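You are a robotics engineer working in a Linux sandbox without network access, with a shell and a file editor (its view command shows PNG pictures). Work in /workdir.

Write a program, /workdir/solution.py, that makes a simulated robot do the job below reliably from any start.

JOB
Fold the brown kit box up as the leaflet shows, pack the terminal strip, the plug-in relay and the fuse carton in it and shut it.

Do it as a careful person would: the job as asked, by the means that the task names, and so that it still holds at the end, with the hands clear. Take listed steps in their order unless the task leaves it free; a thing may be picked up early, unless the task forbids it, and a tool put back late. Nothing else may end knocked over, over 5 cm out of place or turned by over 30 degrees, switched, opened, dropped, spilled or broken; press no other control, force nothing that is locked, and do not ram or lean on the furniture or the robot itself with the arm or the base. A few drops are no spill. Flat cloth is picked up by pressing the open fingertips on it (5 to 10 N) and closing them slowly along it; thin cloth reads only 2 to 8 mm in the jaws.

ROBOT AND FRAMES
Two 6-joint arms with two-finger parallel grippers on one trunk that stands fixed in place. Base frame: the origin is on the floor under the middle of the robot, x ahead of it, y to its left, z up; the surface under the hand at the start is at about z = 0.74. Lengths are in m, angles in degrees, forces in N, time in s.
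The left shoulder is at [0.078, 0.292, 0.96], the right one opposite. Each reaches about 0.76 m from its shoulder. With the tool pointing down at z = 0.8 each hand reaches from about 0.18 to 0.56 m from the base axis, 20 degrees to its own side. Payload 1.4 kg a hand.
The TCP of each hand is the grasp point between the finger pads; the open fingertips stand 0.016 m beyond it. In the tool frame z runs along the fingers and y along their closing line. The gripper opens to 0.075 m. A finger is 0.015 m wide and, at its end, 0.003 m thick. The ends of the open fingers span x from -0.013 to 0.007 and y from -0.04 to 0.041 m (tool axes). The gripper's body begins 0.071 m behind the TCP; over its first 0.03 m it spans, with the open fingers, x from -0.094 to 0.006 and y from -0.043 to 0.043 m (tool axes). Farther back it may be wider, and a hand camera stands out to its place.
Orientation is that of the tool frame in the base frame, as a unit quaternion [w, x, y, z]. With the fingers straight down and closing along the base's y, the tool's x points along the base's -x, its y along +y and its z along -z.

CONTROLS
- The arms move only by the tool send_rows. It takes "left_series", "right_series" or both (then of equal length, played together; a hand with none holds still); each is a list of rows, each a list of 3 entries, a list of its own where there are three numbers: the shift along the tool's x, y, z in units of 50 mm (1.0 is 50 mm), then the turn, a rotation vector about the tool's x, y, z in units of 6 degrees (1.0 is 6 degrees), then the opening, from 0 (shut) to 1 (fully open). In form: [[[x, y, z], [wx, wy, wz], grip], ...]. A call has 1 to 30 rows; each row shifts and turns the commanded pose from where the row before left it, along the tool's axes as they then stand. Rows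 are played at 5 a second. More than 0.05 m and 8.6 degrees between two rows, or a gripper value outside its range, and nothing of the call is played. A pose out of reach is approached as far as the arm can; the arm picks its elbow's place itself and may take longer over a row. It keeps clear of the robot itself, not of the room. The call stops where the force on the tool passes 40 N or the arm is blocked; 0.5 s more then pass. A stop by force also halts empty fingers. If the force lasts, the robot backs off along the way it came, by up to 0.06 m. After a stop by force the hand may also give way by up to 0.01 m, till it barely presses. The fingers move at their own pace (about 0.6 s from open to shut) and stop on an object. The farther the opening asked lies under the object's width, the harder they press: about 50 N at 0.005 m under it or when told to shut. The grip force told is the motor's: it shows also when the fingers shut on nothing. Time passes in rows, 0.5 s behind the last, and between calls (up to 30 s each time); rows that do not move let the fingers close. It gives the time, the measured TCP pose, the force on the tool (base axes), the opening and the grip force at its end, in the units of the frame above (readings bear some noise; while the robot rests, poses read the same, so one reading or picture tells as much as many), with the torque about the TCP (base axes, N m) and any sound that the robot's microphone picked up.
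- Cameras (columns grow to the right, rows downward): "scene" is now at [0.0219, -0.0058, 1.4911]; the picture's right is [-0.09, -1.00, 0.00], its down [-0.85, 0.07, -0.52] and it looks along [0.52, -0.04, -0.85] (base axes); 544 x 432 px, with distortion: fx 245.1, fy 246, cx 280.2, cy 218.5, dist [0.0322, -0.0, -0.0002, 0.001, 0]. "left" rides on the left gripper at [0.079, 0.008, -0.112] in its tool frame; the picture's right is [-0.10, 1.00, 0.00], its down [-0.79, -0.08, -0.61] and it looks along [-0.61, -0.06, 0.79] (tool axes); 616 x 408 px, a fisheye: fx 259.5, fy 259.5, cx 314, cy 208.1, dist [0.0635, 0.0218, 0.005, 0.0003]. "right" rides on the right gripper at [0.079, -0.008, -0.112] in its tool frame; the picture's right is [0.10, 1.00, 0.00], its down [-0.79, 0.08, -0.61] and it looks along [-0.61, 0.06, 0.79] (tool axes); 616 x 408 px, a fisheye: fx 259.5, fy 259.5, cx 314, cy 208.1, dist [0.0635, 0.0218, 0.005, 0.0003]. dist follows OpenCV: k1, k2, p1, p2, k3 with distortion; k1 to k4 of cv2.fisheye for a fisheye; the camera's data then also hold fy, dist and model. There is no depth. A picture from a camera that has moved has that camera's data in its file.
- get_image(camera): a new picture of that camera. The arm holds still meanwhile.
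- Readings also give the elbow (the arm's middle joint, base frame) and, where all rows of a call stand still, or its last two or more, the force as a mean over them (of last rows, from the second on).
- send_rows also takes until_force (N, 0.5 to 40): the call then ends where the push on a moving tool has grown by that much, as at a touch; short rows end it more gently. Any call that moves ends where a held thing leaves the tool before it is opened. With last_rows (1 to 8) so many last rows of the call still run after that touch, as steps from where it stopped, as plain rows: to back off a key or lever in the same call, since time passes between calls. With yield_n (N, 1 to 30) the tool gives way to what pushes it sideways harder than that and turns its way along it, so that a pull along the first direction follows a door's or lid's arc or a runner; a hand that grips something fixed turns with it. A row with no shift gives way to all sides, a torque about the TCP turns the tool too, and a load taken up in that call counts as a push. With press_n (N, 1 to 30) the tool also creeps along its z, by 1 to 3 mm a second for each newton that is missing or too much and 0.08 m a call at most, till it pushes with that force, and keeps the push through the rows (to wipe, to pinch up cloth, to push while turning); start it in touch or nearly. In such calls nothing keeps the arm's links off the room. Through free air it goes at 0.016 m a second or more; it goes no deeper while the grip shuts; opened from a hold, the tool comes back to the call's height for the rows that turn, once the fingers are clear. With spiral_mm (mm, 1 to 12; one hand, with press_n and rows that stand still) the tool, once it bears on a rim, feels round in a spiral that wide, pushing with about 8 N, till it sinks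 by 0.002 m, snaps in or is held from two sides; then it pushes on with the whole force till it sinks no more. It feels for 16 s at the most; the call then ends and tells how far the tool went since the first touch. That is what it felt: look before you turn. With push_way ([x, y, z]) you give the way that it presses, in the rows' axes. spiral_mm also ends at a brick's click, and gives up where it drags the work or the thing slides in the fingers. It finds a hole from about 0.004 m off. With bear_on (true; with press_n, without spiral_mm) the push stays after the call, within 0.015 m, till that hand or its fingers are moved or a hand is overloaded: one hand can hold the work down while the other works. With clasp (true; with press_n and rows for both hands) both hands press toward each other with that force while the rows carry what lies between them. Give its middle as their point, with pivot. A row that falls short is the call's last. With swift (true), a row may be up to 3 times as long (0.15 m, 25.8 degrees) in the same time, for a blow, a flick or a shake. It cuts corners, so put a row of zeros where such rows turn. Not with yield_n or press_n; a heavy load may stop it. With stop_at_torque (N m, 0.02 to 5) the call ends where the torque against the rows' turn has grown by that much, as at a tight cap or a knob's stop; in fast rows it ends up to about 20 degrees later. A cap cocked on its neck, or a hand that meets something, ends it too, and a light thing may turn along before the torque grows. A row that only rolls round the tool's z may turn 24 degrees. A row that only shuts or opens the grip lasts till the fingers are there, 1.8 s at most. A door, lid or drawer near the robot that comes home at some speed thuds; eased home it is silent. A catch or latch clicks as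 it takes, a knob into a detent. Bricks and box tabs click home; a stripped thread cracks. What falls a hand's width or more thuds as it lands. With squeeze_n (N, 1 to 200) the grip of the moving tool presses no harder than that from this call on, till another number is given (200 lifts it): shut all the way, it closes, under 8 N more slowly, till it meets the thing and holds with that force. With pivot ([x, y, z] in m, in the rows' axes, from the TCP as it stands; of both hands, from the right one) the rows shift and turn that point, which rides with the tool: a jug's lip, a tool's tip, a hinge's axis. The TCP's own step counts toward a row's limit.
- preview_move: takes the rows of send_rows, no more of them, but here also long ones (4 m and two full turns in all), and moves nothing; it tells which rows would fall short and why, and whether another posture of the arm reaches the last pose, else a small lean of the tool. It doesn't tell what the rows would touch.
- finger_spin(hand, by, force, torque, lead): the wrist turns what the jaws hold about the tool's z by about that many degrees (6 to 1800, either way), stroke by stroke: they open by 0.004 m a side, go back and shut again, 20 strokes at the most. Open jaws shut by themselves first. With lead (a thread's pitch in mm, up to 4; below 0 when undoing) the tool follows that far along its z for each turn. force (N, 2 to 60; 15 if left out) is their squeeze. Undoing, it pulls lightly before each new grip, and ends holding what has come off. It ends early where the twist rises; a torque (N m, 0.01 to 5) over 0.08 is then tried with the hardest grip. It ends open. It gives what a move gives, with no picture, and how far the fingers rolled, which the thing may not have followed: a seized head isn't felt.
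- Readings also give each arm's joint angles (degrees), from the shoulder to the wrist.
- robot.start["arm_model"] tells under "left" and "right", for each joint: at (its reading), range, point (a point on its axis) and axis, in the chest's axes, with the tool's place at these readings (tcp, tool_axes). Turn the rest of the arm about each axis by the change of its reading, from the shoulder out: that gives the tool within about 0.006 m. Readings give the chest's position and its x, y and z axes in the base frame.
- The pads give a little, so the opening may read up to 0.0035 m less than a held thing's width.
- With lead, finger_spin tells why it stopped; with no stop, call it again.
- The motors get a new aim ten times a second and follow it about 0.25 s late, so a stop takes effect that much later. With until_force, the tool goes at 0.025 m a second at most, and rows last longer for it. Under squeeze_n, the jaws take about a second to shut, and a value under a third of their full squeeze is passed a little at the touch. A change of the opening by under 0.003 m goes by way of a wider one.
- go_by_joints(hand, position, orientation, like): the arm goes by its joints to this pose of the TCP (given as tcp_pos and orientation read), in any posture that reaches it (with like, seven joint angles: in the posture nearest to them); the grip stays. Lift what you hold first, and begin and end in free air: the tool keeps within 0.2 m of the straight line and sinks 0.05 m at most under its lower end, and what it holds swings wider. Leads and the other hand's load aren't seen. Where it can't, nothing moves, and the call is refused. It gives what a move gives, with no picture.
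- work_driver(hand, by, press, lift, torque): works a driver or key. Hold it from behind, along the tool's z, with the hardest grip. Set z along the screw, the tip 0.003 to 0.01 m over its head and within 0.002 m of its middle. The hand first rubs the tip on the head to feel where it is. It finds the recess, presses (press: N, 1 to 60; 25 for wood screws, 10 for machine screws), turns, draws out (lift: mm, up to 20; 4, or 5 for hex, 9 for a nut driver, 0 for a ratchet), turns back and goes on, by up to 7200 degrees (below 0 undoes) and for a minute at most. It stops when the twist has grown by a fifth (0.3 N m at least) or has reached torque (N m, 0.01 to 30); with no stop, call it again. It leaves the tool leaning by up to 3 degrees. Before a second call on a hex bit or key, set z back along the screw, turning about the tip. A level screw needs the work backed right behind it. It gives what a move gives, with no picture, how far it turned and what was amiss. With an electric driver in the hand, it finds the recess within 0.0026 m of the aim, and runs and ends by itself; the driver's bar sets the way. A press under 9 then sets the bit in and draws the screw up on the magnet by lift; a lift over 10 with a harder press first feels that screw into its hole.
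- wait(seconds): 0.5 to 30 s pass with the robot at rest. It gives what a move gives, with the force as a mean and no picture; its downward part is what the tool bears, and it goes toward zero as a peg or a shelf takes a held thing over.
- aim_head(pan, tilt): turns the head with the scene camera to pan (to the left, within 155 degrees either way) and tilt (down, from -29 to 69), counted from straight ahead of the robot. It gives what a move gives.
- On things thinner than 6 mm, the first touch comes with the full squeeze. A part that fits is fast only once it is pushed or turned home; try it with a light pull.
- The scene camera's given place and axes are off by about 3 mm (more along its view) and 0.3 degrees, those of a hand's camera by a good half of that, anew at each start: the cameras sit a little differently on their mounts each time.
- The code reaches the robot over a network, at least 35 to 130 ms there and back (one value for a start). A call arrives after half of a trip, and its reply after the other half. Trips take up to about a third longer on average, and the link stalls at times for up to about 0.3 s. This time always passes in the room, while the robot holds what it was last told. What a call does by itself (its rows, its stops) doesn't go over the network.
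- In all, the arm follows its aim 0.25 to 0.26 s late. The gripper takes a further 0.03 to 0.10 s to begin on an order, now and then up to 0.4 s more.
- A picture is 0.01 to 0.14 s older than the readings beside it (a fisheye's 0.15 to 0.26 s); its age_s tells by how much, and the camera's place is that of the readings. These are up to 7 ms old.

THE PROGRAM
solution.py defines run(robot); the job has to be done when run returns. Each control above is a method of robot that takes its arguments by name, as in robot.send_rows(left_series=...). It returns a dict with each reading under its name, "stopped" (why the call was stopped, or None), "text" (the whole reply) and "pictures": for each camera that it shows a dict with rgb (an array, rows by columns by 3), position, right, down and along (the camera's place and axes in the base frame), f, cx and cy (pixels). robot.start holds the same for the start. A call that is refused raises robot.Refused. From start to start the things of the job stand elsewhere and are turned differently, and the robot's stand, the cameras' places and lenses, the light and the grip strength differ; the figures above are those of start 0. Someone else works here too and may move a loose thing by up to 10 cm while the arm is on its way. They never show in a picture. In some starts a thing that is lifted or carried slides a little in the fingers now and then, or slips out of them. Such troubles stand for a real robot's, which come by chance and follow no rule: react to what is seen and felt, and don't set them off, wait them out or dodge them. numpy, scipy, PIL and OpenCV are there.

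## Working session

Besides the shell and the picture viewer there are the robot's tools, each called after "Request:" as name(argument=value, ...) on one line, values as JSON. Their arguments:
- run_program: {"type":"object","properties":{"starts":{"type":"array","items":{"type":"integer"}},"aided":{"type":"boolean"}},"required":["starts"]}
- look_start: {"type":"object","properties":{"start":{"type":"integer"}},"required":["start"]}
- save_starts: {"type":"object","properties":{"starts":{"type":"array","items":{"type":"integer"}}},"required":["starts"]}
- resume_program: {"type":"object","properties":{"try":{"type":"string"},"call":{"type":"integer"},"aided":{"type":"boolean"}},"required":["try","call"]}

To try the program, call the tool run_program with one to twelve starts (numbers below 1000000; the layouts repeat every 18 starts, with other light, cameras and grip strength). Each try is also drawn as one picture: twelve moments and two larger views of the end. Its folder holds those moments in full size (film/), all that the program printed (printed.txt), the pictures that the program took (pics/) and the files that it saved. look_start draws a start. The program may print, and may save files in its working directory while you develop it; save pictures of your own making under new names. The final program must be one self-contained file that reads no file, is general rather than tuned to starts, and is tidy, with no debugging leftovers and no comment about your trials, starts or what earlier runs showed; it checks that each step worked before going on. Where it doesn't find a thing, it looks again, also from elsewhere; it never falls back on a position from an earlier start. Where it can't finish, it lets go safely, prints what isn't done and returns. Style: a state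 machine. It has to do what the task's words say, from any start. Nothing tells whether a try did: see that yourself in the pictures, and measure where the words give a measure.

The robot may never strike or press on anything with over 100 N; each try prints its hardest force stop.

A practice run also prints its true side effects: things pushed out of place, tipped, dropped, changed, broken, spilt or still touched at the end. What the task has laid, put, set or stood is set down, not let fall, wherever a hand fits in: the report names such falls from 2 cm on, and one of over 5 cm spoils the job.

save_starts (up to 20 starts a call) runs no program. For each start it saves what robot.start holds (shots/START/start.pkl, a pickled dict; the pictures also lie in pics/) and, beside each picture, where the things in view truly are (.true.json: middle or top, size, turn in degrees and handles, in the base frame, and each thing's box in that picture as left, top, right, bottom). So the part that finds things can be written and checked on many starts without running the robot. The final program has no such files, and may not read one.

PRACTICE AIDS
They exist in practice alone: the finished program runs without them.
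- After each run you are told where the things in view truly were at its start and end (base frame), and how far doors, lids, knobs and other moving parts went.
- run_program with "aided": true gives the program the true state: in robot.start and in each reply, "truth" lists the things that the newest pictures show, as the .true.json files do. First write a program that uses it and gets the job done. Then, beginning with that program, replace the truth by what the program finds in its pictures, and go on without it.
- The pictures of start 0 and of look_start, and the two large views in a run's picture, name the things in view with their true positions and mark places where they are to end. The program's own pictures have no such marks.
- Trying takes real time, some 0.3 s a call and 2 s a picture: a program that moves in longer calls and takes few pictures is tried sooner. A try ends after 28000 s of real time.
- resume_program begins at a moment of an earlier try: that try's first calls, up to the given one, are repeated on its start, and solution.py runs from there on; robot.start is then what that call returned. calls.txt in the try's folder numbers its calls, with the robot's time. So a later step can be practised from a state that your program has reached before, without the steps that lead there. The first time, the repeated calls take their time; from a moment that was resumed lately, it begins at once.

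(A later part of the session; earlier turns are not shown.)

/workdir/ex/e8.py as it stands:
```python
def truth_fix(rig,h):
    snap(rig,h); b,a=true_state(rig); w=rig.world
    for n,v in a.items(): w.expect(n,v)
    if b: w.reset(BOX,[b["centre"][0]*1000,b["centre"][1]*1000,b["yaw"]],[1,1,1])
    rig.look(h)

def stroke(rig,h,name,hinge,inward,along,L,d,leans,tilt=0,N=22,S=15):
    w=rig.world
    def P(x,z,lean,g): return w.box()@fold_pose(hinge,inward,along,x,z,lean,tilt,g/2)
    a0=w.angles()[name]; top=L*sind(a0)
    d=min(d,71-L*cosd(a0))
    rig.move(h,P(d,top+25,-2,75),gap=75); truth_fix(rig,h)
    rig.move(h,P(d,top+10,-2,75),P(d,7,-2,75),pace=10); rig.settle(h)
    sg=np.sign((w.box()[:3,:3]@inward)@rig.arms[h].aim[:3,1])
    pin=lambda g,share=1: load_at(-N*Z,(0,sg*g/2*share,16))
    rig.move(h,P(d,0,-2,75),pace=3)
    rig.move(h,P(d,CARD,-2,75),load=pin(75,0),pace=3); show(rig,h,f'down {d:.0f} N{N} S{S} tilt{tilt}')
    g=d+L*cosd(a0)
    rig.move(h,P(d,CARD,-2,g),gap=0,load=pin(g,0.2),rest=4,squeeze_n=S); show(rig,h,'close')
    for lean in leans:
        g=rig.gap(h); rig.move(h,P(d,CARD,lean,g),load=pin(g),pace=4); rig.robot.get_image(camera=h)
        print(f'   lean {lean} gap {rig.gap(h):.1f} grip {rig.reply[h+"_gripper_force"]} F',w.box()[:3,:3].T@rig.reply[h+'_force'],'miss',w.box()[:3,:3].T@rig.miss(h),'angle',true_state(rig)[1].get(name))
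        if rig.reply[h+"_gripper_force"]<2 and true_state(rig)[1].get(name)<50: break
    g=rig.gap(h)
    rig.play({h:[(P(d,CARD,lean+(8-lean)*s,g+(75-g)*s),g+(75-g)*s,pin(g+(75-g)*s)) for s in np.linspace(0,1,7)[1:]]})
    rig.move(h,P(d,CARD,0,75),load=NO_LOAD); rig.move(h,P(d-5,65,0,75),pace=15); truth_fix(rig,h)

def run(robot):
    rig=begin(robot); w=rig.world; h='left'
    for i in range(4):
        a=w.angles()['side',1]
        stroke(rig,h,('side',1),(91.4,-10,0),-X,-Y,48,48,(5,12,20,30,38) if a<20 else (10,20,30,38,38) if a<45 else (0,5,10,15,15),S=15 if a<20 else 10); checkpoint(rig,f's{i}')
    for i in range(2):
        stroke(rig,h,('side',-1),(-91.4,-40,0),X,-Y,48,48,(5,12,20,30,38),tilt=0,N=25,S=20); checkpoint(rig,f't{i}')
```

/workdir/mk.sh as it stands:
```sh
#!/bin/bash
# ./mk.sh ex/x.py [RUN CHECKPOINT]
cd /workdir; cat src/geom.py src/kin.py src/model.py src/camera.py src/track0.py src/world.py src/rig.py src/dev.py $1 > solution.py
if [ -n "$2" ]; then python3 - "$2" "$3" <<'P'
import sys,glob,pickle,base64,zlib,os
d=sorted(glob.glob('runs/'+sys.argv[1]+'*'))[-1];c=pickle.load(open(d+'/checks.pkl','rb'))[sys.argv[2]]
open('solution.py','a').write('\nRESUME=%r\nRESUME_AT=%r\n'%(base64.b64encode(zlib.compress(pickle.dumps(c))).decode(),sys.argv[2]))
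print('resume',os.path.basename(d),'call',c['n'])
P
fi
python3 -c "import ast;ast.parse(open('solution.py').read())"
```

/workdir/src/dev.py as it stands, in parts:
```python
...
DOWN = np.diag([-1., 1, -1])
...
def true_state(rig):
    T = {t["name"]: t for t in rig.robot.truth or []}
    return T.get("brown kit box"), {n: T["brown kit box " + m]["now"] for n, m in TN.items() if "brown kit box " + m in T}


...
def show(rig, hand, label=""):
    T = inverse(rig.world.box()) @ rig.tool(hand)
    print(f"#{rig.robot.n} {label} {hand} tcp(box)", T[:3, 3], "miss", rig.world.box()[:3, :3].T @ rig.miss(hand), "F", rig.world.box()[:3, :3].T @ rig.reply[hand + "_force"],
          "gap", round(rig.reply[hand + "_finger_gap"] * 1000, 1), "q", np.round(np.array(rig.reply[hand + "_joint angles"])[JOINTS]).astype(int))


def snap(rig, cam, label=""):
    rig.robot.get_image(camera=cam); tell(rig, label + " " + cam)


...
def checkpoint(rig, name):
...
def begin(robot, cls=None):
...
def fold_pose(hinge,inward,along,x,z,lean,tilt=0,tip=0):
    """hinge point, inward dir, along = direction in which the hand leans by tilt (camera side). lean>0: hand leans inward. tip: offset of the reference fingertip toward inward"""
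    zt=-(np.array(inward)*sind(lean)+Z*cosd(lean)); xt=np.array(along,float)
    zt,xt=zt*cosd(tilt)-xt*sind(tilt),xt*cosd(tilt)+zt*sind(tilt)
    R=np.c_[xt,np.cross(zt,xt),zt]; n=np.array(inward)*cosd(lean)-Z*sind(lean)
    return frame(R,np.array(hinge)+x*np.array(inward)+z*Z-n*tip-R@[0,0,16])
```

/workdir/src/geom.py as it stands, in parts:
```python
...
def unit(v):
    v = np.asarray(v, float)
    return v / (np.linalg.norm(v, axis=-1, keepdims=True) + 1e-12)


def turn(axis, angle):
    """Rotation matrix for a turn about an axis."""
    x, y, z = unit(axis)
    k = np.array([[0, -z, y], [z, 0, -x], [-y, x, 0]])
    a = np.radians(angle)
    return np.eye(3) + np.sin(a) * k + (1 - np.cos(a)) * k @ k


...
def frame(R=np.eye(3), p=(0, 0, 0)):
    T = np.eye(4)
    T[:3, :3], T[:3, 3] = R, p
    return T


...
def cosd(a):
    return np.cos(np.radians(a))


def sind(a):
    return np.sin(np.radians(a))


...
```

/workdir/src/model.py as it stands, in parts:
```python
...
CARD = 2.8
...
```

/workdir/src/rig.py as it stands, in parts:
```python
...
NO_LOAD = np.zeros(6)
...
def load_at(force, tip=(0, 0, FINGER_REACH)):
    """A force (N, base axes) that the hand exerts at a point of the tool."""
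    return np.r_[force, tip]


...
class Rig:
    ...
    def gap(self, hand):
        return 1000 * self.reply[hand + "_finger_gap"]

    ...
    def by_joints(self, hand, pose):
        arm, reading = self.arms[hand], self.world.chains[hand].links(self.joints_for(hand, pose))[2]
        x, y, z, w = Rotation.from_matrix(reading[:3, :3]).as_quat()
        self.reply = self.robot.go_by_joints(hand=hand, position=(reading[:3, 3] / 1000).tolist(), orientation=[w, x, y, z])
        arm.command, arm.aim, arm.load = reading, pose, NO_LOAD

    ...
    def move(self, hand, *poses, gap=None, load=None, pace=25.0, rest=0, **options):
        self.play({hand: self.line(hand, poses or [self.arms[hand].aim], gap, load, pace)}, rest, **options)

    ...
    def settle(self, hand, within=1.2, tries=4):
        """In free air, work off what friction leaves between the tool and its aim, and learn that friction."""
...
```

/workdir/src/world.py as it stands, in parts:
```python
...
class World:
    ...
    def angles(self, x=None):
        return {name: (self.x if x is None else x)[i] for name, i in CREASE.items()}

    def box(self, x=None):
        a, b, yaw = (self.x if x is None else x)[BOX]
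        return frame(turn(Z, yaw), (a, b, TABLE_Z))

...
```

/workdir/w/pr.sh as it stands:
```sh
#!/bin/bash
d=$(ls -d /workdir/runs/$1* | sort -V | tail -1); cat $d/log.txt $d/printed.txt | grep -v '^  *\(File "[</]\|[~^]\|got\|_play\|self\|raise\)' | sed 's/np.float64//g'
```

Request:
resume_program(try="014_start1", call=6, aided=true)

```text
start 1: the program crashed; ended at 100 s after 93 calls; force stops 1, the hardest at 40 N; side effects: kit box right side is still touched; picture: runs/016_start1/film.png
truly, at the start (base frame, m): brown kit box middle [0.376, 0.073, 0.741], turned -179.0 degrees; terminal strip middle [0.473, 0.29, 0.75], turned 171.0 degrees; brown kit box inside top [0.376, 0.071, 0.743], turned -179.0 degrees; plug-in relay middle [0.428, 0.355, 0.75], turned -50.0 degrees; fuse carton middle [0.4, -0.413, 0.75], turned -79.0 degrees; brown kit box right back ear middle [0.263, -0.035, 0.741], turned to 0.0 degrees (shut 90.0, open 0.0); brown kit box right lid wing middle [0.275, -0.139, 0.741], turned to 0.0 degrees (shut 90.0, open 0.0); brown kit box back wall middle [0.378, -0.033, 0.741], turned to -0.0 degrees (shut 90.0, open 0.0); brown kit box lid middle [0.38, -0.134, 0.741], turned to 0.0 degrees (shut 90.0, open 0.0); brown kit box right side middle [0.26, 0.07, 0.741], turned to 0.0 degrees (shut 90.0, open 0.0); brown kit box lid flap middle [0.382, -0.23, 0.741], turned to 0.0 degrees (shut 90.0, open 0.0); brown kit box left lid wing middle [0.486, -0.134, 0.741], turned to 0.0 degrees (shut 90.0, open 0.0); brown kit box left back ear middle [0.493, -0.03, 0.741], turned to 0.0 degrees (shut 90.0, open 0.0); brown kit box right front ear middle [0.258, 0.178, 0.741], turned to -0.0 degrees (shut 90.0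, open 0.0); brown kit box left side middle [0.491, 0.075, 0.741], turned to 0.0 degrees (shut 90.0, open 0.0); brown kit box front wall middle [0.373, 0.178, 0.741], turned to -0.0 degrees (shut 90.0, open 0.0)
truly, at the end (base frame, m): brown kit box middle [0.406, 0.072, 0.741], turned -179.0 degrees; terminal strip middle [0.473, 0.29, 0.75], turned 171.0 degrees; brown kit box inside top [0.406, 0.07, 0.743], turned -179.0 degrees; plug-in relay middle [0.428, 0.355, 0.75], turned -50.0 degrees; fuse carton middle [0.4, -0.413, 0.75], turned -79.0 degrees; brown kit box right side middle [0.33, 0.071, 0.76], turned to 130.7 degrees (shut 90.0, open 0.0); brown kit box right front ear middle [0.329, 0.178, 0.76], turned to -0.6 degrees (shut 90.0, open 0.0); brown kit box right back ear middle [0.331, -0.034, 0.76], turned to -0.6 degrees (shut 90.0, open 0.0); brown kit box front wall middle [0.405, 0.177, 0.742], turned to 0.1 degrees (shut 90.0, open 0.0); brown kit box back wall middle [0.407, -0.034, 0.741], turned to 0.0 degrees (shut 90.0, open 0.0); brown kit box wall top middle [0.405, 0.205, 0.742], turned to -0.0 degrees (shut 90.0, open 0.0); brown kit box inner wall middle [0.404, 0.232, 0.742], turned to -0.0 degrees (shut 90.0, open 0.0); brown kit box left side middle [0.522, 0.073, 0.742], turned to 0.2 degrees (shut 90.0, open 0.0); brown kit box left front ear middle [0.52, 0.18, 0.742], turned to 0.3 degrees (shut 90.0, open 0.0); brown kit box right lid wing middle [0.303, -0.139, 0.742], turned to 0.1 degrees (shut 90.0, open 0.0); brown kit box left back ear middle [0.523, -0.032, 0.742], turned to 0.1 degrees (shut 90.0, open 0.0)
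truly, parts that move: brown kit box right back ear turns from 90 (shut) to 0 (open) degrees: 0 at the start, -0.6 to 0 on the way, -0.6 at the end; brown kit box right lid wing turns from 90 (shut) to 0 (open) degrees: 0 at the start, 0 to 0.1 on the way, 0.1 at the end; brown kit box back wall turns from 90 (shut) to 0 (open) degrees: -0 at the start, -0 to 0.2 on the way, 0 at the end; brown kit box lid turns from 90 (shut) to 0 (open) degrees: 0 at the start, -0.1 to 0 on the way, -0.1 at the end; brown kit box right side turns from 90 (shut) to 0 (open) degrees: 0 at the start, 0 to 134.5 on the way, 130.7 at the end; brown kit box lid flap turns from 90 (shut) to 0 (open) degrees: 0 at the start, 0 to 0 on the way, -0 at the end; brown kit box left lid wing turns from 90 (shut) to 0 (open) degrees: 0 at the start, 0 to 0 on the way, 0 at the end; brown kit box left back ear turns from 90 (shut) to 0 (open) degrees: 0 at the start, 0 to 0.1 on the way, 0.1 at the end
Traceback (most recent call last):
  File "solution.py", line 755, in run
    stroke(rig,h,('side',1),(91.4,-10,0),-X,-Y,48,48,(5,12,20,30,38) if a<20 else (10,20,30,38,38) if a<45 else (0,5,10,15,15),S=15 if a<20 else 10); checkpoint(rig,f's{i}')
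    ~~~~~~^^^^^^^^^^^^^^^^^^^^^^^^^^^^^^^^^^^^^^^^^^^^^^^^^^^^^^^^^^^^^^^^^^^^^^^^^^^^^^^^^^^^^^^^^^^^^^^^^^^^^^^^^^^^^^^^^^^^^^^^^^^^^^^^^^^^^^^^^^
  File "solution.py", line 744, in stroke
    g=rig.gap(h); rig.move(h,P(d,CARD,lean,g),load=pin(g),pace=4); rig.robot.get_image(camera=h)
                  ~~~~~~~~^^^^^^^^^^^^^^^^^^^^^^^^^^^^^^^^^^^^^^^
  File "solution.py", line 594, in move
    self.play({hand: self.line(hand, poses or [self.arms[hand].aim], gap, load, pace)}, rest, **options)
    ~~~~~~~~~^^^^^^^^^^^^^^^^^^^^^^^^^^^^^^^^^^^^^^^^^^^^^^^^^^^^^^^^^^^^^^^^^^^^^^^^^^^^^^^^^^^^^^^^^^^
  File "solution.py", line 686, in _logged
    _play(self, paths, *a, **k)
    ~~~~~^^^^^^^^^^^^^^^^^^^^^^
  File "solution.py", line 576, in play
    raise Hindered(self.reply["stopped"] or "a pose is out of reach")
<run_path>.Hindered: stopped in row 3 (left hand): the force on the tool passed its limit at 40 N (the readings are from after the stop); the commanded pose is now the measured one
```

```bash
cd /workdir; w/pr.sh
```

```text
#8  left truth ([0.376, 0.073, 0.741], -179.0, 0) {}
#15 down 23 N22 S15 tilt0 left tcp(box) [106.6  -7.4  16.8] miss [-0.2 -2.9  0.7] F [-1.9  2.4 19.3] gap 74.8 q [ 53  31 120  25  89 -34]
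#16 close left tcp(box) [106.4  -7.9  16.4] miss [-2.  -2.2  1.1] F [ 1.6 -0.3 22.2] gap 71.1 q [ 53  32 119  26  89 -34]
   lean 5 gap 70.6 grip 12.3 F [ 1.6 -0.4 21.3] miss [-1.8 -1.6  2. ] angle 9.7
   lean 12 gap 69.7 grip 13.1 F [ 3.   0.9 21.2] miss [-1.1 -1.1  1.9] angle 20.6
   lean 20 gap 63.3 grip 7.9 F [ 0.3  1.9 19.9] miss [-2.8 -0.7  2.2] angle 31.9
   lean 30 gap 41.4 grip 0.1 F [ 2.6 -0.4 19.9] miss [-2.9  0.6  7. ] angle 11.3
#28  left truth ([0.377, 0.073, 0.741], -179.0, 0) {'s+': 11.3}
== checkpoint s0 at call 30
#32  left truth ([0.377, 0.073, 0.741], -179.0, 0) {'s+': 11.3}
#41 down 24 N22 S15 tilt0 left tcp(box) [106.2  -7.6  16.9] miss [-0.8 -2.6  0.6] F [-1.9  3.1 18.6] gap 74.5 q [ 52  31 120  25  89 -35]
#42 close left tcp(box) [106.1  -8.4  16.3] miss [-2.8 -1.7  1.2] F [ 3.1  0.2 20.9] gap 71.7 q [ 52  32 119  26  89 -35]
   lean 5 gap 70.6 grip 12.0 F [ 2.8  0.4 20.7] miss [-1.9 -1.   1.8] angle 21.4
   lean 12 gap 68.9 grip 10.3 F [ 3.   0.1 21.3] miss [-1.6 -0.4  1.9] angle 32.3
   lean 20 gap 54.9 grip 7.2 F [ 0.9  2.  18.3] miss [-5.6 -0.2  2.9] angle 40.4
   lean 30 gap 43.7 grip 13.9 F [ 3.6 -0.3 18.8] miss [-14.4   1.2   3.4] angle 46.4
   lean 38 gap 43.4 grip 13.5 F [ 6.1 -1.1 20.6] miss [-18.3   2.    0.7] angle 55.7
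#56  left truth ([0.388, 0.073, 0.742], 180.0, 0) {'s+': 21.7}
== checkpoint s1 at call 58
#60  left truth ([0.388, 0.073, 0.742], 180.0, 0) {'s+': 21.7}
#67 down 26 N22 S10 tilt0 left tcp(box) [103.6  -7.7  16.7] miss [-0.7 -2.6  0.7] F [-1.7 -0.1 18.4] gap 74.8 q [ 50  32 118  26  88 -38]
#68 close left tcp(box) [103.6  -8.3  16.2] miss [-2.7 -1.9  1.4] F [ 3.3  0.4 20.6] gap 71.7 q [ 50  33 118  26  88 -38]
   lean 10 gap 65.8 grip 7.1 F [ 2.6  0.4 21.2] miss [-1.5 -1.1  2.5] angle 41.4
   lean 20 gap 59.6 grip 7.0 F [ 3.  -0.2 19.6] miss [-2.9 -0.4  2.5] angle 57.5
   lean 30 gap 49.0 grip 3.1 F [ 2.3 -0.6 21.2] miss [-5.3  0.9  3.9] angle 69.2
   lean 38 gap 40.6 grip 13.3 F [ 5.9 -2.2 20. ] miss [-11.4   1.2   4. ] angle 67.1
   lean 38 gap 40.3 grip 12.4 F [ 4.   0.9 18.8] miss [-13.9   1.2   0.9] angle 68.3
#82  left truth ([0.405, 0.072, 0.742], 179.0, 0) {'s+': 31.6}
== checkpoint s2 at call 84
#86  left truth ([0.405, 0.072, 0.742], 179.0, 0) {'s+': 31.6}
#91 down 30 N22 S10 tilt0 left tcp(box) [100.6  -8.9  16.3] miss [-1.5 -1.3  1.1] F [-1.1  2.  19.9] gap 75.0 q [ 48  34 114  28  88 -42]
#92 close left tcp(box) [98.9 -8.8 15.7] miss [-1.7 -1.2  1.9] F [ 2.6  0.6 20.6] gap 66.9 q [ 48  35 114  28  89 -42]
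   lean 10 gap 50.7 grip 3.3 F [ 0.  -0.6 19.1] miss [ 3.9 -0.5  4. ] angle 73.5
   lean 20 gap 28.0 grip 5.8 F [ 2.  -0.7 18.9] miss [5.1 0.1 5.9] angle 109.9
   lean 30 gap 14.8 grip 4.9 F [-0.1  1.8 18.1] miss [-5.5  1.3  5. ] angle 134.5
   !! call 99 stopped stopped in row 3 (left hand): the force on the tool passed its limit at 40 N (the readings are from after the stop); the commanded pose is now the measured one
Traceback (most recent call last):
  File "solution.py", line 755, in run
    stroke(rig,h,('side',1),(91.4,-10,0),-X,-Y,48,48,(5,12,20,30,38) if a<20 else (10,20,30,38,38) if a<45 else (0,5,10,15,15),S=15 if a<20 else 10); checkpoint(rig,f's{i}')
  File "solution.py", line 744, in stroke
    g=rig.gap(h); rig.move(h,P(d,CARD,lean,g),load=pin(g),pace=4); rig.robot.get_image(camera=h)
  File "solution.py", line 594, in move
  File "solution.py", line 686, in _logged
  File "solution.py", line 576, in play
<run_path>.Hindered: stopped in row 3 (left hand): the force on the tool passed its limit at 40 N (the readings are from after the stop); the commanded pose is now the measured one
```

```bash
cd /workdir; python3 - <<'E'
s=open('ex/e8.py').read()
s=s[:s.index('def run(')]+'''def run(robot):
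    rig=begin(robot); w=rig.world; h='left'
    stroke(rig,h,('side',1),(91.4,-10,0),-X,-Y,48,48,(10,20,20),S=8,N=16); checkpoint(rig,'s3')
    stroke(rig,h,('side',1),(91.4,-10,0),-X,-Y,48,48,(0,5,10,15,15,15,10),S=10,N=16); checkpoint(rig,'s4')
    rig.by_joints('left',frame(DOWN,(300,400,950))); snap(rig,'scene')
'''
open('ex/e8.py','w').write(s)
E
./mk.sh ex/e8.py 016 s2
```

```text
resume 016_start1 call 84
```

Request:
resume_program(try="016_start1", call=84, aided=true)

```text
start 1: the program ran to its end; ended at 133 s after 51 calls; force stops 0; side effects: none; picture: runs/017_start1/film.png
truly, at the start (base frame, m): brown kit box middle [0.376, 0.073, 0.741], turned -179.0 degrees; terminal strip middle [0.473, 0.29, 0.75], turned 171.0 degrees; brown kit box inside top [0.376, 0.071, 0.743], turned -179.0 degrees; plug-in relay middle [0.428, 0.355, 0.75], turned -50.0 degrees; fuse carton middle [0.4, -0.413, 0.75], turned -79.0 degrees; brown kit box right back ear middle [0.263, -0.035, 0.741], turned to 0.0 degrees (shut 90.0, open 0.0); brown kit box right lid wing middle [0.275, -0.139, 0.741], turned to 0.0 degrees (shut 90.0, open 0.0); brown kit box back wall middle [0.378, -0.033, 0.741], turned to -0.0 degrees (shut 90.0, open 0.0); brown kit box lid middle [0.38, -0.134, 0.741], turned to 0.0 degrees (shut 90.0, open 0.0); brown kit box right side middle [0.26, 0.07, 0.741], turned to 0.0 degrees (shut 90.0, open 0.0); brown kit box lid flap middle [0.382, -0.23, 0.741], turned to 0.0 degrees (shut 90.0, open 0.0); brown kit box left lid wing middle [0.486, -0.134, 0.741], turned to 0.0 degrees (shut 90.0, open 0.0); brown kit box left back ear middle [0.493, -0.03, 0.741], turned to 0.0 degrees (shut 90.0, open 0.0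); brown kit box right front ear middle [0.258, 0.178, 0.741], turned to -0.0 degrees (shut 90.0, open 0.0); brown kit box left side middle [0.491, 0.075, 0.741], turned to 0.0 degrees (shut 90.0, open 0.0); brown kit box front wall middle [0.373, 0.178, 0.741], turned to -0.0 degrees (shut 90.0, open 0.0)
truly, at the end (base frame, m): brown kit box middle [0.424, 0.071, 0.741], turned 177.0 degrees; terminal strip middle [0.473, 0.29, 0.75], turned 171.0 degrees; brown kit box inside top [0.424, 0.07, 0.743], turned 177.0 degrees; plug-in relay middle [0.428, 0.355, 0.75], turned -50.0 degrees; fuse carton middle [0.4, -0.413, 0.75], turned -79.0 degrees; brown kit box lid flap middle [0.41, -0.23, 0.741], turned to 0.0 degrees (shut 90.0, open 0.0); brown kit box right front ear middle [0.327, 0.183, 0.763], turned to 0.0 degrees (shut 90.0, open 0.0); brown kit box inner wall middle [0.431, 0.231, 0.742], turned to -0.0 degrees (shut 90.0, open 0.0); brown kit box right lid wing middle [0.309, -0.133, 0.742], turned to 0.1 degrees (shut 90.0, open 0.0); brown kit box wall top middle [0.43, 0.204, 0.742], turned to -0.0 degrees (shut 90.0, open 0.0); brown kit box lid middle [0.415, -0.135, 0.741], turned to -0.0 degrees (shut 90.0, open 0.0); brown kit box front wall middle [0.429, 0.177, 0.742], turned to 0.1 degrees (shut 90.0, open 0.0); brown kit box right side middle [0.322, 0.076, 0.763], turned to 64.0 degrees (shut 90.0, open 0.0); brown kit box left lid wing middle [0.52, -0.142, 0.741], turned to -0.0 degrees (shut 90.0, open 0.0); brown kit box right back ear middle [0.317, -0.029, 0.763], turned to 0.0 degrees (shut 90.0, open 0.0); brown kit box left front ear middle [0.544, 0.174, 0.742], turned to 0.2 degrees (shut 90.0, open 0.0)
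truly, parts that move: brown kit box right back ear turns from 90 (shut) to 0 (open) degrees: 0 at the start, 0 to 0 on the way, 0 at the end; brown kit box right lid wing turns from 90 (shut) to 0 (open) degrees: 0 at the start, 0 to 0.1 on the way, 0.1 at the end; brown kit box back wall turns from 90 (shut) to 0 (open) degrees: -0 at the start, -0 to 0.2 on the way, 0 at the end; brown kit box lid turns from 90 (shut) to 0 (open) degrees: 0 at the start, -0.1 to 0 on the way, -0 at the end; brown kit box right side turns from 90 (shut) to 0 (open) degrees: 0 at the start, 0 to 114.1 on the way, 64 at the end; brown kit box lid flap turns from 90 (shut) to 0 (open) degrees: 0 at the start, 0 to 0 on the way, 0 at the end; brown kit box left lid wing turns from 90 (shut) to 0 (open) degrees: 0 at the start, 0 to 0 on the way, -0 at the end; brown kit box left back ear turns from 90 (shut) to 0 (open) degrees: 0 at the start, 0 to 0.2 on the way, 0.2 at the end
```

```bash
cd /workdir; w/pr.sh
```

```text
#86  left truth ([0.405, 0.072, 0.742], 179.0, 0) {'s+': 31.6}
#92 down 30 N16 S8 tilt0 left tcp(box) [100.9 -10.3  17. ] miss [-1.7  0.3  0.5] F [-2.3  2.3 12.8] gap 75.0 q [ 48  34 114  28  89 -42]
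#93 close left tcp(box) [100.  -10.7  16.4] miss [-2.8  0.8  1.2] F [ 2.  -0.5 15.7] gap 67.8 q [ 48  35 114  28  89 -42]
   lean 10 gap 51.2 grip 4.0 F [ 1.9 -0.6 15.4] miss [2.5 1.7 3.1] angle 70.7
   lean 20 gap 23.0 grip 3.8 F [ 1.8 -0.8 14.5] miss [2.  1.1 5.9] angle 107.8
   lean 20 gap 2.8 grip 11.4 F [ 4.8 -1.2 13.4] miss [-12.2   2.2   3.5] angle 112.2
#103  left truth ([0.421, 0.071, 0.742], 178.0, 0) {'s+': 58.1}
== checkpoint s3 at call 105
#107  left truth ([0.421, 0.071, 0.742], 178.0, 0) {'s+': 58.1}
#112 down 46 N16 S10 tilt0 left tcp(box) [85.1 -8.9 16.9] miss [-1.4 -1.2  0.5] F [ 2.1 -0.1 10.8] gap 75.0 q [ 44  38 108  31  89 -47]
#113 close left tcp(box) [81.5 -9.2 16.4] miss [ 0.3 -0.7  1.2] F [ 0.9  0.7 12.9] gap 59.1 q [ 44  38 108  31  89 -47]
   lean 0 gap 47.0 grip 7.2 F [ 0.1  0.8 14. ] miss [-1.7 -0.3  1.6] angle 89.5
   lean 5 gap 45.9 grip 8.1 F [ 3.1 -0.8 15.6] miss [-6.6 -0.2  1.3] angle 97.2
   lean 10 gap 45.4 grip 6.0 F [ 3.   0.1 13.8] miss [-6.6  0.4  1.2] angle 101.1
   lean 15 gap 42.8 grip 6.3 F [ 2.4  2.1 15.4] miss [-5.4  0.4  1.1] angle 111.4
   lean 15 gap 42.0 grip 7.1 F [ 3.6  0.7 12.4] miss [-6.1  0.5  0.4] angle 113.7
   lean 15 gap 42.0 grip 6.5 F [ 3.8 -0.5 13.4] miss [-6.3  0.4  0.4] angle 114.1
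   lean 10 gap 37.2 grip 6.7 F [-1.2  1.7 16.1] miss [-11.1  -0.5   0.2] angle 104.2
#131  left truth ([0.424, 0.071, 0.741], 177.0, 0) {'s+': 64.0}
== checkpoint s4 at call 133
#135  scene truth ([0.424, 0.071, 0.741], 177.0, 0) {'s+': 64.0}
```

```bash
cd /workdir; python3 - <<'E'
s=open('ex/e8.py').read()
s=s.replace("tilt=0,N=22,S=15):","tilt=0,N=22,S=15,hold=0):").replace('''    g=rig.gap(h)
    rig.play''','''    if hold: rig.robot.wait(seconds=hold); snap(rig,h,'held')
    g=rig.gap(h)
    rig.play''')
s=s[:s.index('def run(')]+'''def run(robot):
    rig=begin(robot); w=rig.world; h='left'
    stroke(rig,h,('side',1),(91.4,-20,0),-X,-Y,48,46,(5,15,15),S=10,N=16,tilt=15,hold=30); checkpoint(rig,'s5')
    stroke(rig,h,('side',1),(91.4,-20,0),-X,-Y,48,46,(15,25,30,30,30,25,20),S=12,N=20,tilt=20); checkpoint(rig,'s6')
'''
open('ex/e8.py','w').write(s)
E
./mk.sh ex/e8.py 017 s4
```

```text
resume 017_start1 call 133
```

Request:
resume_program(try="017_start1", call=133, aided=true)

```text
start 1: the program ran to its end; ended at 210 s after 50 calls; force stops 0; side effects: none; picture: runs/018_start1/film.png
truly, at the start (base frame, m): brown kit box middle [0.376, 0.073, 0.741], turned -179.0 degrees; terminal strip middle [0.473, 0.29, 0.75], turned 171.0 degrees; brown kit box inside top [0.376, 0.071, 0.743], turned -179.0 degrees; plug-in relay middle [0.428, 0.355, 0.75], turned -50.0 degrees; fuse carton middle [0.4, -0.413, 0.75], turned -79.0 degrees; brown kit box right back ear middle [0.263, -0.035, 0.741], turned to 0.0 degrees (shut 90.0, open 0.0); brown kit box right lid wing middle [0.275, -0.139, 0.741], turned to 0.0 degrees (shut 90.0, open 0.0); brown kit box back wall middle [0.378, -0.033, 0.741], turned to -0.0 degrees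 (shut 90.0, open 0.0); brown kit box lid middle [0.38, -0.134, 0.741], turned to 0.0 degrees (shut 90.0, open 0.0); brown kit box right side middle [0.26, 0.07, 0.741], turned to 0.0 degrees (shut 90.0, open 0.0); brown kit box lid flap middle [0.382, -0.23, 0.741], turned to 0.0 degrees (shut 90.0, open 0.0); brown kit box left lid wing middle [0.486, -0.134, 0.741], turned to 0.0 degrees (shut 90.0, open 0.0); brown kit box left back ear middle [0.493, -0.03, 0.741], turned to 0.0 degrees (shut 90.0, open 0.0); brown kit box right front ear middle [0.258, 0.178, 0.741], turned to -0.0 degrees (shut 90.0, open 0.0); brown kit box left side middle [0.491, 0.075, 0.741], turned to 0.0 degrees (shut 90.0, open 0.0); brown kit box front wall middle [0.373, 0.178, 0.741], turned to -0.0 degrees (shut 90.0, open 0.0)
truly, at the end (base frame, m): brown kit box middle [0.434, 0.071, 0.741], turned 178.0 degrees; terminal strip middle [0.473, 0.29, 0.75], turned 171.0 degrees; brown kit box inside top [0.434, 0.07, 0.743], turned 178.0 degrees; plug-in relay middle [0.428, 0.355, 0.75], turned -50.0 degrees; fuse carton middle [0.4, -0.413, 0.75], turned -79.0 degrees; brown kit box right side middle [0.337, 0.074, 0.765], turned to 77.2 degrees (shut 90.0, open 0.0); brown kit box right front ear middle [0.34, 0.181, 0.765], turned to -0.6 degrees (shut 90.0, open 0.0); brown kit box right back ear middle [0.334, -0.031, 0.765], turned to -0.5 degrees (shut 90.0, open 0.0); brown kit box front wall middle [0.437, 0.177, 0.742], turned to 0.1 degrees (shut 90.0, open 0.0); brown kit box wall top middle [0.438, 0.204, 0.742], turned to -0.0 degrees (shut 90.0, open 0.0); brown kit box back wall middle [0.431, -0.034, 0.742], turned to 0.0 degrees (shut 90.0, open 0.0); brown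 kit box inner wall middle [0.438, 0.231, 0.742], turned to -0.0 degrees (shut 90.0, open 0.0); brown kit box left side middle [0.549, 0.068, 0.742], turned to 0.2 degrees (shut 90.0, open 0.0); brown kit box left front ear middle [0.552, 0.175, 0.742], turned to 0.2 degrees (shut 90.0, open 0.0); brown kit box right lid wing middle [0.322, -0.135, 0.742], turned to 0.1 degrees (shut 90.0, open 0.0); brown kit box left back ear middle [0.546, -0.037, 0.742], turned to 0.2 degrees (shut 90.0, open 0.0)
truly, parts that move: brown kit box right back ear turns from 90 (shut) to 0 (open) degrees: 0 at the start, -0.6 to 0 on the way, -0.5 at the end; brown kit box right lid wing turns from 90 (shut) to 0 (open) degrees: 0 at the start, 0 to 0.1 on the way, 0.1 at the end; brown kit box back wall turns from 90 (shut) to 0 (open) degrees: -0 at the start, -0 to 0.1 on the way, 0 at the end; brown kit box lid turns from 90 (shut) to 0 (open) degrees: 0 at the start, -0.1 to 0 on the way, -0 at the end; brown kit box right side turns from 90 (shut) to 0 (open) degrees: 0 at the start, 0 to 134.4 on the way, 77.2 at the end; brown kit box lid flap turns from 90 (shut) to 0 (open) degrees: 0 at the start, 0 to 0 on the way, 0 at the end; brown kit box left lid wing turns from 90 (shut) to 0 (open) degrees: 0 at the start, 0 to 0 on the way, 0 at the end; brown kit box left back ear turns from 90 (shut) to 0 (open) degrees: 0 at the start, 0 to 0.2 on the way, 0.2 at the end
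```

```bash
cd /workdir; w/pr.sh
```

```text
#135  left truth ([0.424, 0.071, 0.741], 177.0, 0) {'s+': 64.0}
#140 down 46 N16 S10 tilt15 left tcp(box) [ 86.4 -25.4  16.8] miss [-3.2  1.4  0.1] F [-0.6  1.4 13.8] gap 74.5 q [ 36  30 121  18  76 -54]
#141 close left tcp(box) [ 79.  -26.2  15.8] miss [0.4 2.4 1.4] F [ 3.  -0.  17.4] gap 53.8 q [ 36  31 119  18  77 -55]
   lean 5 gap 45.9 grip 10.7 F [ 1.2  0.7 16.6] miss [-3.2  3.   1.4] angle 97.2
   lean 15 gap 42.3 grip 6.4 F [ 0.6  1.  17. ] miss [-4.3  3.5  1. ] angle 112.6
   lean 15 gap 41.7 grip 6.6 F [ 3.  -0.2 16.4] miss [-5.5  3.6  0.8] angle 115.8
#149 held left truth ([0.422, 0.072, 0.741], 178.0, 0) {'s+': 129.0}
#153  left truth ([0.423, 0.071, 0.741], 177.0, 0) {'s+': 75.3}
== checkpoint s5 at call 155
#157  left truth ([0.423, 0.071, 0.741], 177.0, 0) {'s+': 75.3}
#162 down 46 N20 S12 tilt20 left tcp(box) [ 86.3 -27.6  16.2] miss [-3.   2.2  0.3] F [-0.9  2.  15.1] gap 75.0 q [ 34  29 124  14  72 -56]
#163 close left tcp(box) [ 77.7 -27.6  15.3] miss [-2.9  2.5  1.6] F [ 2.9 -0.1 21.1] gap 54.6 q [ 33  30 122  16  72 -57]
   lean 15 gap 25.8 grip 3.6 F [-0.7  2.1 16.9] miss [-4.9  2.5  3.9] angle 134.4
   lean 25 gap 2.8 grip 21.4 F [ 2.7  2.4 17.9] miss [-32.7   6.    2.8] angle 124.0
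   lean 30 gap 2.8 grip 20.7 F [ 7.2 -0.7 16.3] miss [-42.3   6.2  -0.6] angle 131.2
   lean 30 gap 2.8 grip 21.1 F [ 5.7  1.7 16. ] miss [-37.2   6.5  -1. ] angle 130.3
   lean 30 gap 2.8 grip 20.5 F [ 4.7  1.7 15.2] miss [-37.1   6.5  -1.1] angle 130.3
   lean 25 gap 2.5 grip 20.3 F [-1.   2.3 17.3] miss [-37.4   6.1  -1.9] angle 125.0
   lean 20 gap 2.5 grip 20.2 F [-0.7  1.1 20.4] miss [-38.2   5.8  -2.4] angle 119.9
#181  left truth ([0.434, 0.071, 0.741], 178.0, 0) {'s+': 77.2}
== checkpoint s6 at call 183
```

```bash
cd /workdir; python3 - <<'E'
s=open('ex/e8.py').read()
s=s.replace('''        g=rig.gap(h); rig.move(h,P(d,CARD,lean,g),load=pin(g),pace=4);''','''        g=rig.gap(h); rig.move(h,P(d,CARD,lean,g),load=pin(g),pace=4,gap=(d+.6)/(cosd(lean)+sind(lean))-3 if lean>15 else 0);''').replace('''if rig.reply[h+"_gripper_force"]<2 and true_state(rig)[1].get(name)<50: break''','''if true_state(rig)[1].get(name)<lean: break''')
s=s[:s.index('def run(')]+'''def drag(rig,h,goal,N,at=(0,-20,0)):
    w=rig.world
    Q=lambda B,z: B@fold_pose(at,-X,-Y,0,z,0,0)
    B=w.box(); rig.move(h,Q(B,70),Q(B,8),gap=75); rig.settle(h); rig.move(h,Q(B,0),pace=3); rig.move(h,Q(B,CARD),load=load_at(-N*Z)); show(rig,h,'pressed')
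    way=unit(goal[:3,3]-B[:3,3])
    rig.move(h,Q(goal,CARD),load=load_at(-N*Z+.4*N*way),pace=6); show(rig,h,'dragged'); rig.move(h,load=NO_LOAD); rig.move(h,Q(goal,70)); truth_fix(rig,h)

def run(robot):
    rig=begin(robot); w=rig.world; h='left'
    drag(rig,h,frame(turn(Z,178),(400,72,740)),6)
    drag(rig,h,frame(turn(Z,195),(380,72,740)),6)
    drag(rig,h,frame(turn(Z,180),(365,85,740)),3)
    checkpoint(rig,'dragged')
    for i in range(5):
        a=w.angles()['side',-1]
        k=dict(leans=(5,12,20),S=14,N=24) if a<6 else dict(leans=(12,24,35),S=7,N=22) if a<28 else dict(leans=(10,20,25,25),S=8,N=22,hold=10 if a<60 else 30)
        stroke(rig,h,('side',-1),(-91.4,-50,0),X,-Y,48,35,**k); checkpoint(rig,f't{i}')
'''
open('ex/e8.py','w').write(s)
E
./mk.sh ex/e8.py 018 s6
```

```text
resume 018_start1 call 183
```

Request:
resume_program(try="018_start1", call=183, aided=true)

```text
start 1: the program ran to its end; ended at 348 s after 129 calls; force stops 0; side effects: none; picture: runs/019_start1/film.png
truly, at the start (base frame, m): brown kit box middle [0.376, 0.073, 0.741], turned -179.0 degrees; terminal strip middle [0.473, 0.29, 0.75], turned 171.0 degrees; brown kit box inside top [0.376, 0.071, 0.743], turned -179.0 degrees; plug-in relay middle [0.428, 0.355, 0.75], turned -50.0 degrees; fuse carton middle [0.4, -0.413, 0.75], turned -79.0 degrees; brown kit box right back ear middle [0.263, -0.035, 0.741], turned to 0.0 degrees (shut 90.0, open 0.0); brown kit box right lid wing middle [0.275, -0.139, 0.741], turned to 0.0 degrees (shut 90.0, open 0.0); brown kit box back wall middle [0.378, -0.033, 0.741], turned to -0.0 degrees (shut 90.0, open 0.0); brown kit box lid middle [0.38, -0.134, 0.741], turned to 0.0 degrees (shut 90.0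, open 0.0); brown kit box right side middle [0.26, 0.07, 0.741], turned to 0.0 degrees (shut 90.0, open 0.0); brown kit box lid flap middle [0.382, -0.23, 0.741], turned to 0.0 degrees (shut 90.0, open 0.0); brown kit box left lid wing middle [0.486, -0.134, 0.741], turned to 0.0 degrees (shut 90.0, open 0.0); brown kit box left back ear middle [0.493, -0.03, 0.741], turned to 0.0 degrees (shut 90.0, open 0.0); brown kit box right front ear middle [0.258, 0.178, 0.741], turned to -0.0 degrees (shut 90.0, open 0.0); brown kit box left side middle [0.491, 0.075, 0.741], turned to 0.0 degrees (shut 90.0, open 0.0); brown kit box front wall middle [0.373, 0.178, 0.741], turned to -0.0 degrees (shut 90.0, open 0.0)
truly, at the end (base frame, m): brown kit box middle [0.351, 0.074, 0.742], turned -173.0 degrees; terminal strip middle [0.473, 0.29, 0.75], turned 171.0 degrees; brown kit box inside top [0.351, 0.072, 0.743], turned -173.0 degrees; plug-in relay middle [0.428, 0.355, 0.75], turned -50.0 degrees; fuse carton middle [0.4, -0.413, 0.75], turned -79.0 degrees; brown kit box left side middle [0.465, 0.088, 0.748], turned to 14.9 degrees (shut 90.0, open 0.0); brown kit box left front ear middle [0.451, 0.195, 0.748], turned to 0.2 degrees (shut 90.0, open 0.0); brown kit box front wall middle [0.338, 0.179, 0.742], turned to 0.3 degrees (shut 90.0, open 0.0); brown kit box left back ear middle [0.478, -0.016, 0.748], turned to 0.2 degrees (shut 90.0, open 0.0); brown kit box wall top middle [0.334, 0.206, 0.742], turned to -0.1 degrees (shut 90.0, open 0.0); brown kit box inner wall middle [0.331, 0.232, 0.742], turned to -0.0 degrees (shut 90.0, open 0.0); brown kit box back wall middle [0.364, -0.031, 0.741], turned to -0.0 degrees (shut 90.0, open 0.0); leaflet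 middle [0.677, 0.026, 0.873], turned -87.0 degrees; brown kit box right side middle [0.254, 0.061, 0.765], turned to 76.1 degrees (shut 90.0, open 0.0); brown kit box right front ear middle [0.241, 0.168, 0.765], turned to -0.5 degrees (shut 90.0, open 0.0); brown kit box lid flap middle [0.389, -0.226, 0.741], turned to 0.0 degrees (shut 90.0, open 0.0)
truly, parts that move: brown kit box right back ear turns from 90 (shut) to 0 (open) degrees: 0 at the start, -0.6 to 0 on the way, -0.5 at the end; brown kit box right lid wing turns from 90 (shut) to 0 (open) degrees: 0 at the start, 0 to 0.1 on the way, 0.1 at the end; brown kit box back wall turns from 90 (shut) to 0 (open) degrees: -0 at the start, -0 to 0.1 on the way, -0 at the end; brown kit box lid turns from 90 (shut) to 0 (open) degrees: 0 at the start, -0.1 to 0 on the way, 0 at the end; brown kit box right side turns from 90 (shut) to 0 (open) degrees: 0 at the start, 0 to 134.4 on the way, 76.1 at the end; brown kit box lid flap turns from 90 (shut) to 0 (open) degrees: 0 at the start, 0 to 0 on the way, 0 at the end; brown kit box left lid wing turns from 90 (shut) to 0 (open) degrees: 0 at the start, 0 to 0.2 on the way, 0.2 at the end; brown kit box left back ear turns from 90 (shut) to 0 (open) degrees: 0 at the start, 0 to 0.2 on the way, 0.2 at the end
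```

```bash
cd /workdir; w/pr.sh
```

```text
#186 pressed left tcp(box) [ -0.1 -18.4  18.1] miss [ 0.1 -1.7  0.7] F [-0.2  0.2  6.1] gap 74.8 q [ 34  52  81  45  88 -56]
#187 dragged left tcp(box) [ 37.  -20.2  18.8] miss [-3.1  0.6 -0. ] F [-4.2  2.4  6.4] gap 74.5 q [ 37  46  92  41  87 -53]
#190  left truth ([0.403, 0.077, 0.741], -179.0, 0) {'s+': 76.9}
#195 pressed left tcp(box) [  0.  -20.6  18.7] miss [-0.   0.7  0.1] F [1.3 0.7 8.3] gap 74.8 q [ 36  46  91  41  88 -51]
#196 dragged left tcp(box) [ 28.  -16.2  19.5] miss [-0.2  2.  -0.7] F [-4.4  0.9  4.5] gap 75.0 q [ 38  45  95  39  88 -36]
#199  left truth ([0.385, 0.072, 0.741], -176.0, 0) {'s+': 76.8}
#208 pressed left tcp(box) [  0.7 -19.6  19.3] miss [-0.7 -0.4 -0.5] F [ 0.8 -2.2  5.3] gap 75.0 q [ 38  44  95  39  88 -47]
#209 dragged left tcp(box) [ 18.2 -34.4  20.2] miss [-0.1  0.6 -1.4] F [-3.2  1.8  3.2] gap 74.8 q [ 38  40 103  35  88 -50]
#212  left truth ([0.375, 0.083, 0.742], -176.0, 0) {'s+': 76.8}
== checkpoint dragged at call 214
#216  left truth ([0.375, 0.083, 0.742], -176.0, 0) {'s+': 76.8}
#222 down 23 N24 S14 tilt0 left tcp(box) [-104.2  -50.    15.6] miss [-2.4  0.   1.9] F [-3.5  2.7 21.5] gap 74.5 q [ 25  57  72  52  87 -59]
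#223 close left tcp(box) [-103.   -50.    15.8] miss [-1.5 -0.1  1.8] F [-3.1  2.9 22.8] gap 70.3 q [ 25  57  73  51  87 -59]
   lean 5 gap 69.7 grip 10.8 F [-2.2  1.9 22.8] miss [-1.3 -2.2  1.3] angle 10.5
   lean 12 gap 68.6 grip 12.7 F [-2.5  1.8 21.4] miss [-2.7 -2.5  1.9] angle 21.1
   lean 20 gap 66.4 grip 9.2 F [-2.   1.7 22.3] miss [-4.2 -2.1  2.9] angle 32.2
#233  left truth ([0.375, 0.083, 0.741], -176.0, 0) {'s+': 76.7, 's-': 10.6}
== checkpoint t0 at call 235
#237  left truth ([0.375, 0.083, 0.741], -176.0, 0) {'s+': 76.7, 's-': 10.6}
#242 down 24 N22 S7 tilt0 left tcp(box) [-103.5  -50.    16.4] miss [-2.2 -0.   1.1] F [-1.9  2.7 19.8] gap 73.9 q [ 25  58  71  52  87 -59]
#243 close left tcp(box) [-102.7  -48.1   16.6] miss [-0.9 -2.   0.9] F [-1.5  1.1 18.5] gap 63.0 q [ 26  57  72  51  87 -59]
   lean 12 gap 7.6 grip 0.1 F [ 2.4 -0.2 18. ] miss [-13.4  -1.1   6.5] angle 13.0
   lean 24 gap 14.8 grip 0.0 F [-5.8  0.7 15.7] miss [11.2 -3.   0.9] angle 13.0
#251  left truth ([0.374, 0.082, 0.741], -176.0, 0) {'s+': 76.6, 's-': 13.0}
== checkpoint t1 at call 253
#255  left truth ([0.374, 0.082, 0.741], -176.0, 0) {'s+': 76.6, 's-': 13.0}
#261 down 24 N22 S7 tilt0 left tcp(box) [-103.   -49.8   16.5] miss [-2.4 -0.2  1. ] F [-2.7  2.1 19.2] gap 75.0 q [ 25  57  72  52  87 -58]
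#262 close left tcp(box) [-100.9  -49.5   16.5] miss [-2.5 -0.5  1.1] F [-4.3  1.1 19.7] gap 68.9 q [ 26  57  73  51  87 -58]
   lean 12 gap 60.8 grip 9.3 F [-2.5  1.3 20.1] miss [-0.5 -1.9  1.5] angle 21.3
   lean 24 gap 29.4 grip 0.0 F [-0.7  1.6 16.6] miss [-6.8 -1.9  7.4] angle 11.9
#270  left truth ([0.37, 0.081, 0.742], -175.0, 0) {'front': 0.8, 's+': 76.4, 's-': 11.9}
== checkpoint t2 at call 272
#274  left truth ([0.37, 0.081, 0.742], -175.0, 0) {'front': 0.8, 's+': 76.4, 's-': 11.9}
#279 down 24 N22 S7 tilt0 left tcp(box) [-104.3  -48.5   16.5] miss [-1.1 -1.6  1. ] F [-4.4  0.5 20.8] gap 74.8 q [ 26  56  73  50  86 -58]
#280 close left tcp(box) [-101.8  -48.3   16.6] miss [-1.7 -1.8  1. ] F [-1.8  2.2 21.2] gap 61.9 q [ 26  56  74  50  86 -58]
   lean 12 gap 52.1 grip 7.7 F [-2.4  1.6 19.4] miss [ 5.  -2.9  1.1] angle 25.2
   lean 24 gap 48.4 grip 6.9 F [-4.6  0.6 16.4] miss [ 6.  -1.9  2.4] angle 37.6
   lean 35 gap 44.2 grip 5.2 F [-5.8  0.  15.1] miss [ 5.1 -2.9  3.5] angle 43.6
#290  left truth ([0.361, 0.078, 0.741], -174.0, 0) {'s+': 76.3, 's-': 14.4}
== checkpoint t3 at call 292
#294  left truth ([0.361, 0.078, 0.741], -174.0, 0) {'s+': 76.3, 's-': 14.4}
#299 down 25 N22 S7 tilt0 left tcp(box) [-103.8  -50.3   16.5] miss [-1.3  0.3  1. ] F [-4.1  2.5 20.7] gap 74.8 q [ 26  55  77  49  86 -56]
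#300 close left tcp(box) [-100.6  -49.7   16.5] miss [-2.5 -0.3  1. ] F [-2.5  0.9 20.2] gap 67.2 q [ 27  54  78  48  86 -56]
   lean 12 gap 60.5 grip 7.6 F [-1.6  1.2 19. ] miss [ 0.2 -1.2  0.8] angle 29.0
   lean 24 gap 47.9 grip 2.7 F [-2.6  1.3 15.9] miss [ 1.7 -1.9  2.7] angle 33.1
   lean 35 gap 44.2 grip 7.8 F [-5.5  1.1 15.5] miss [ 5.2 -1.6  2.9] angle 43.7
#310  left truth ([0.351, 0.074, 0.742], -173.0, 0) {'s+': 76.1, 's-': 14.9}
== checkpoint t4 at call 312
```

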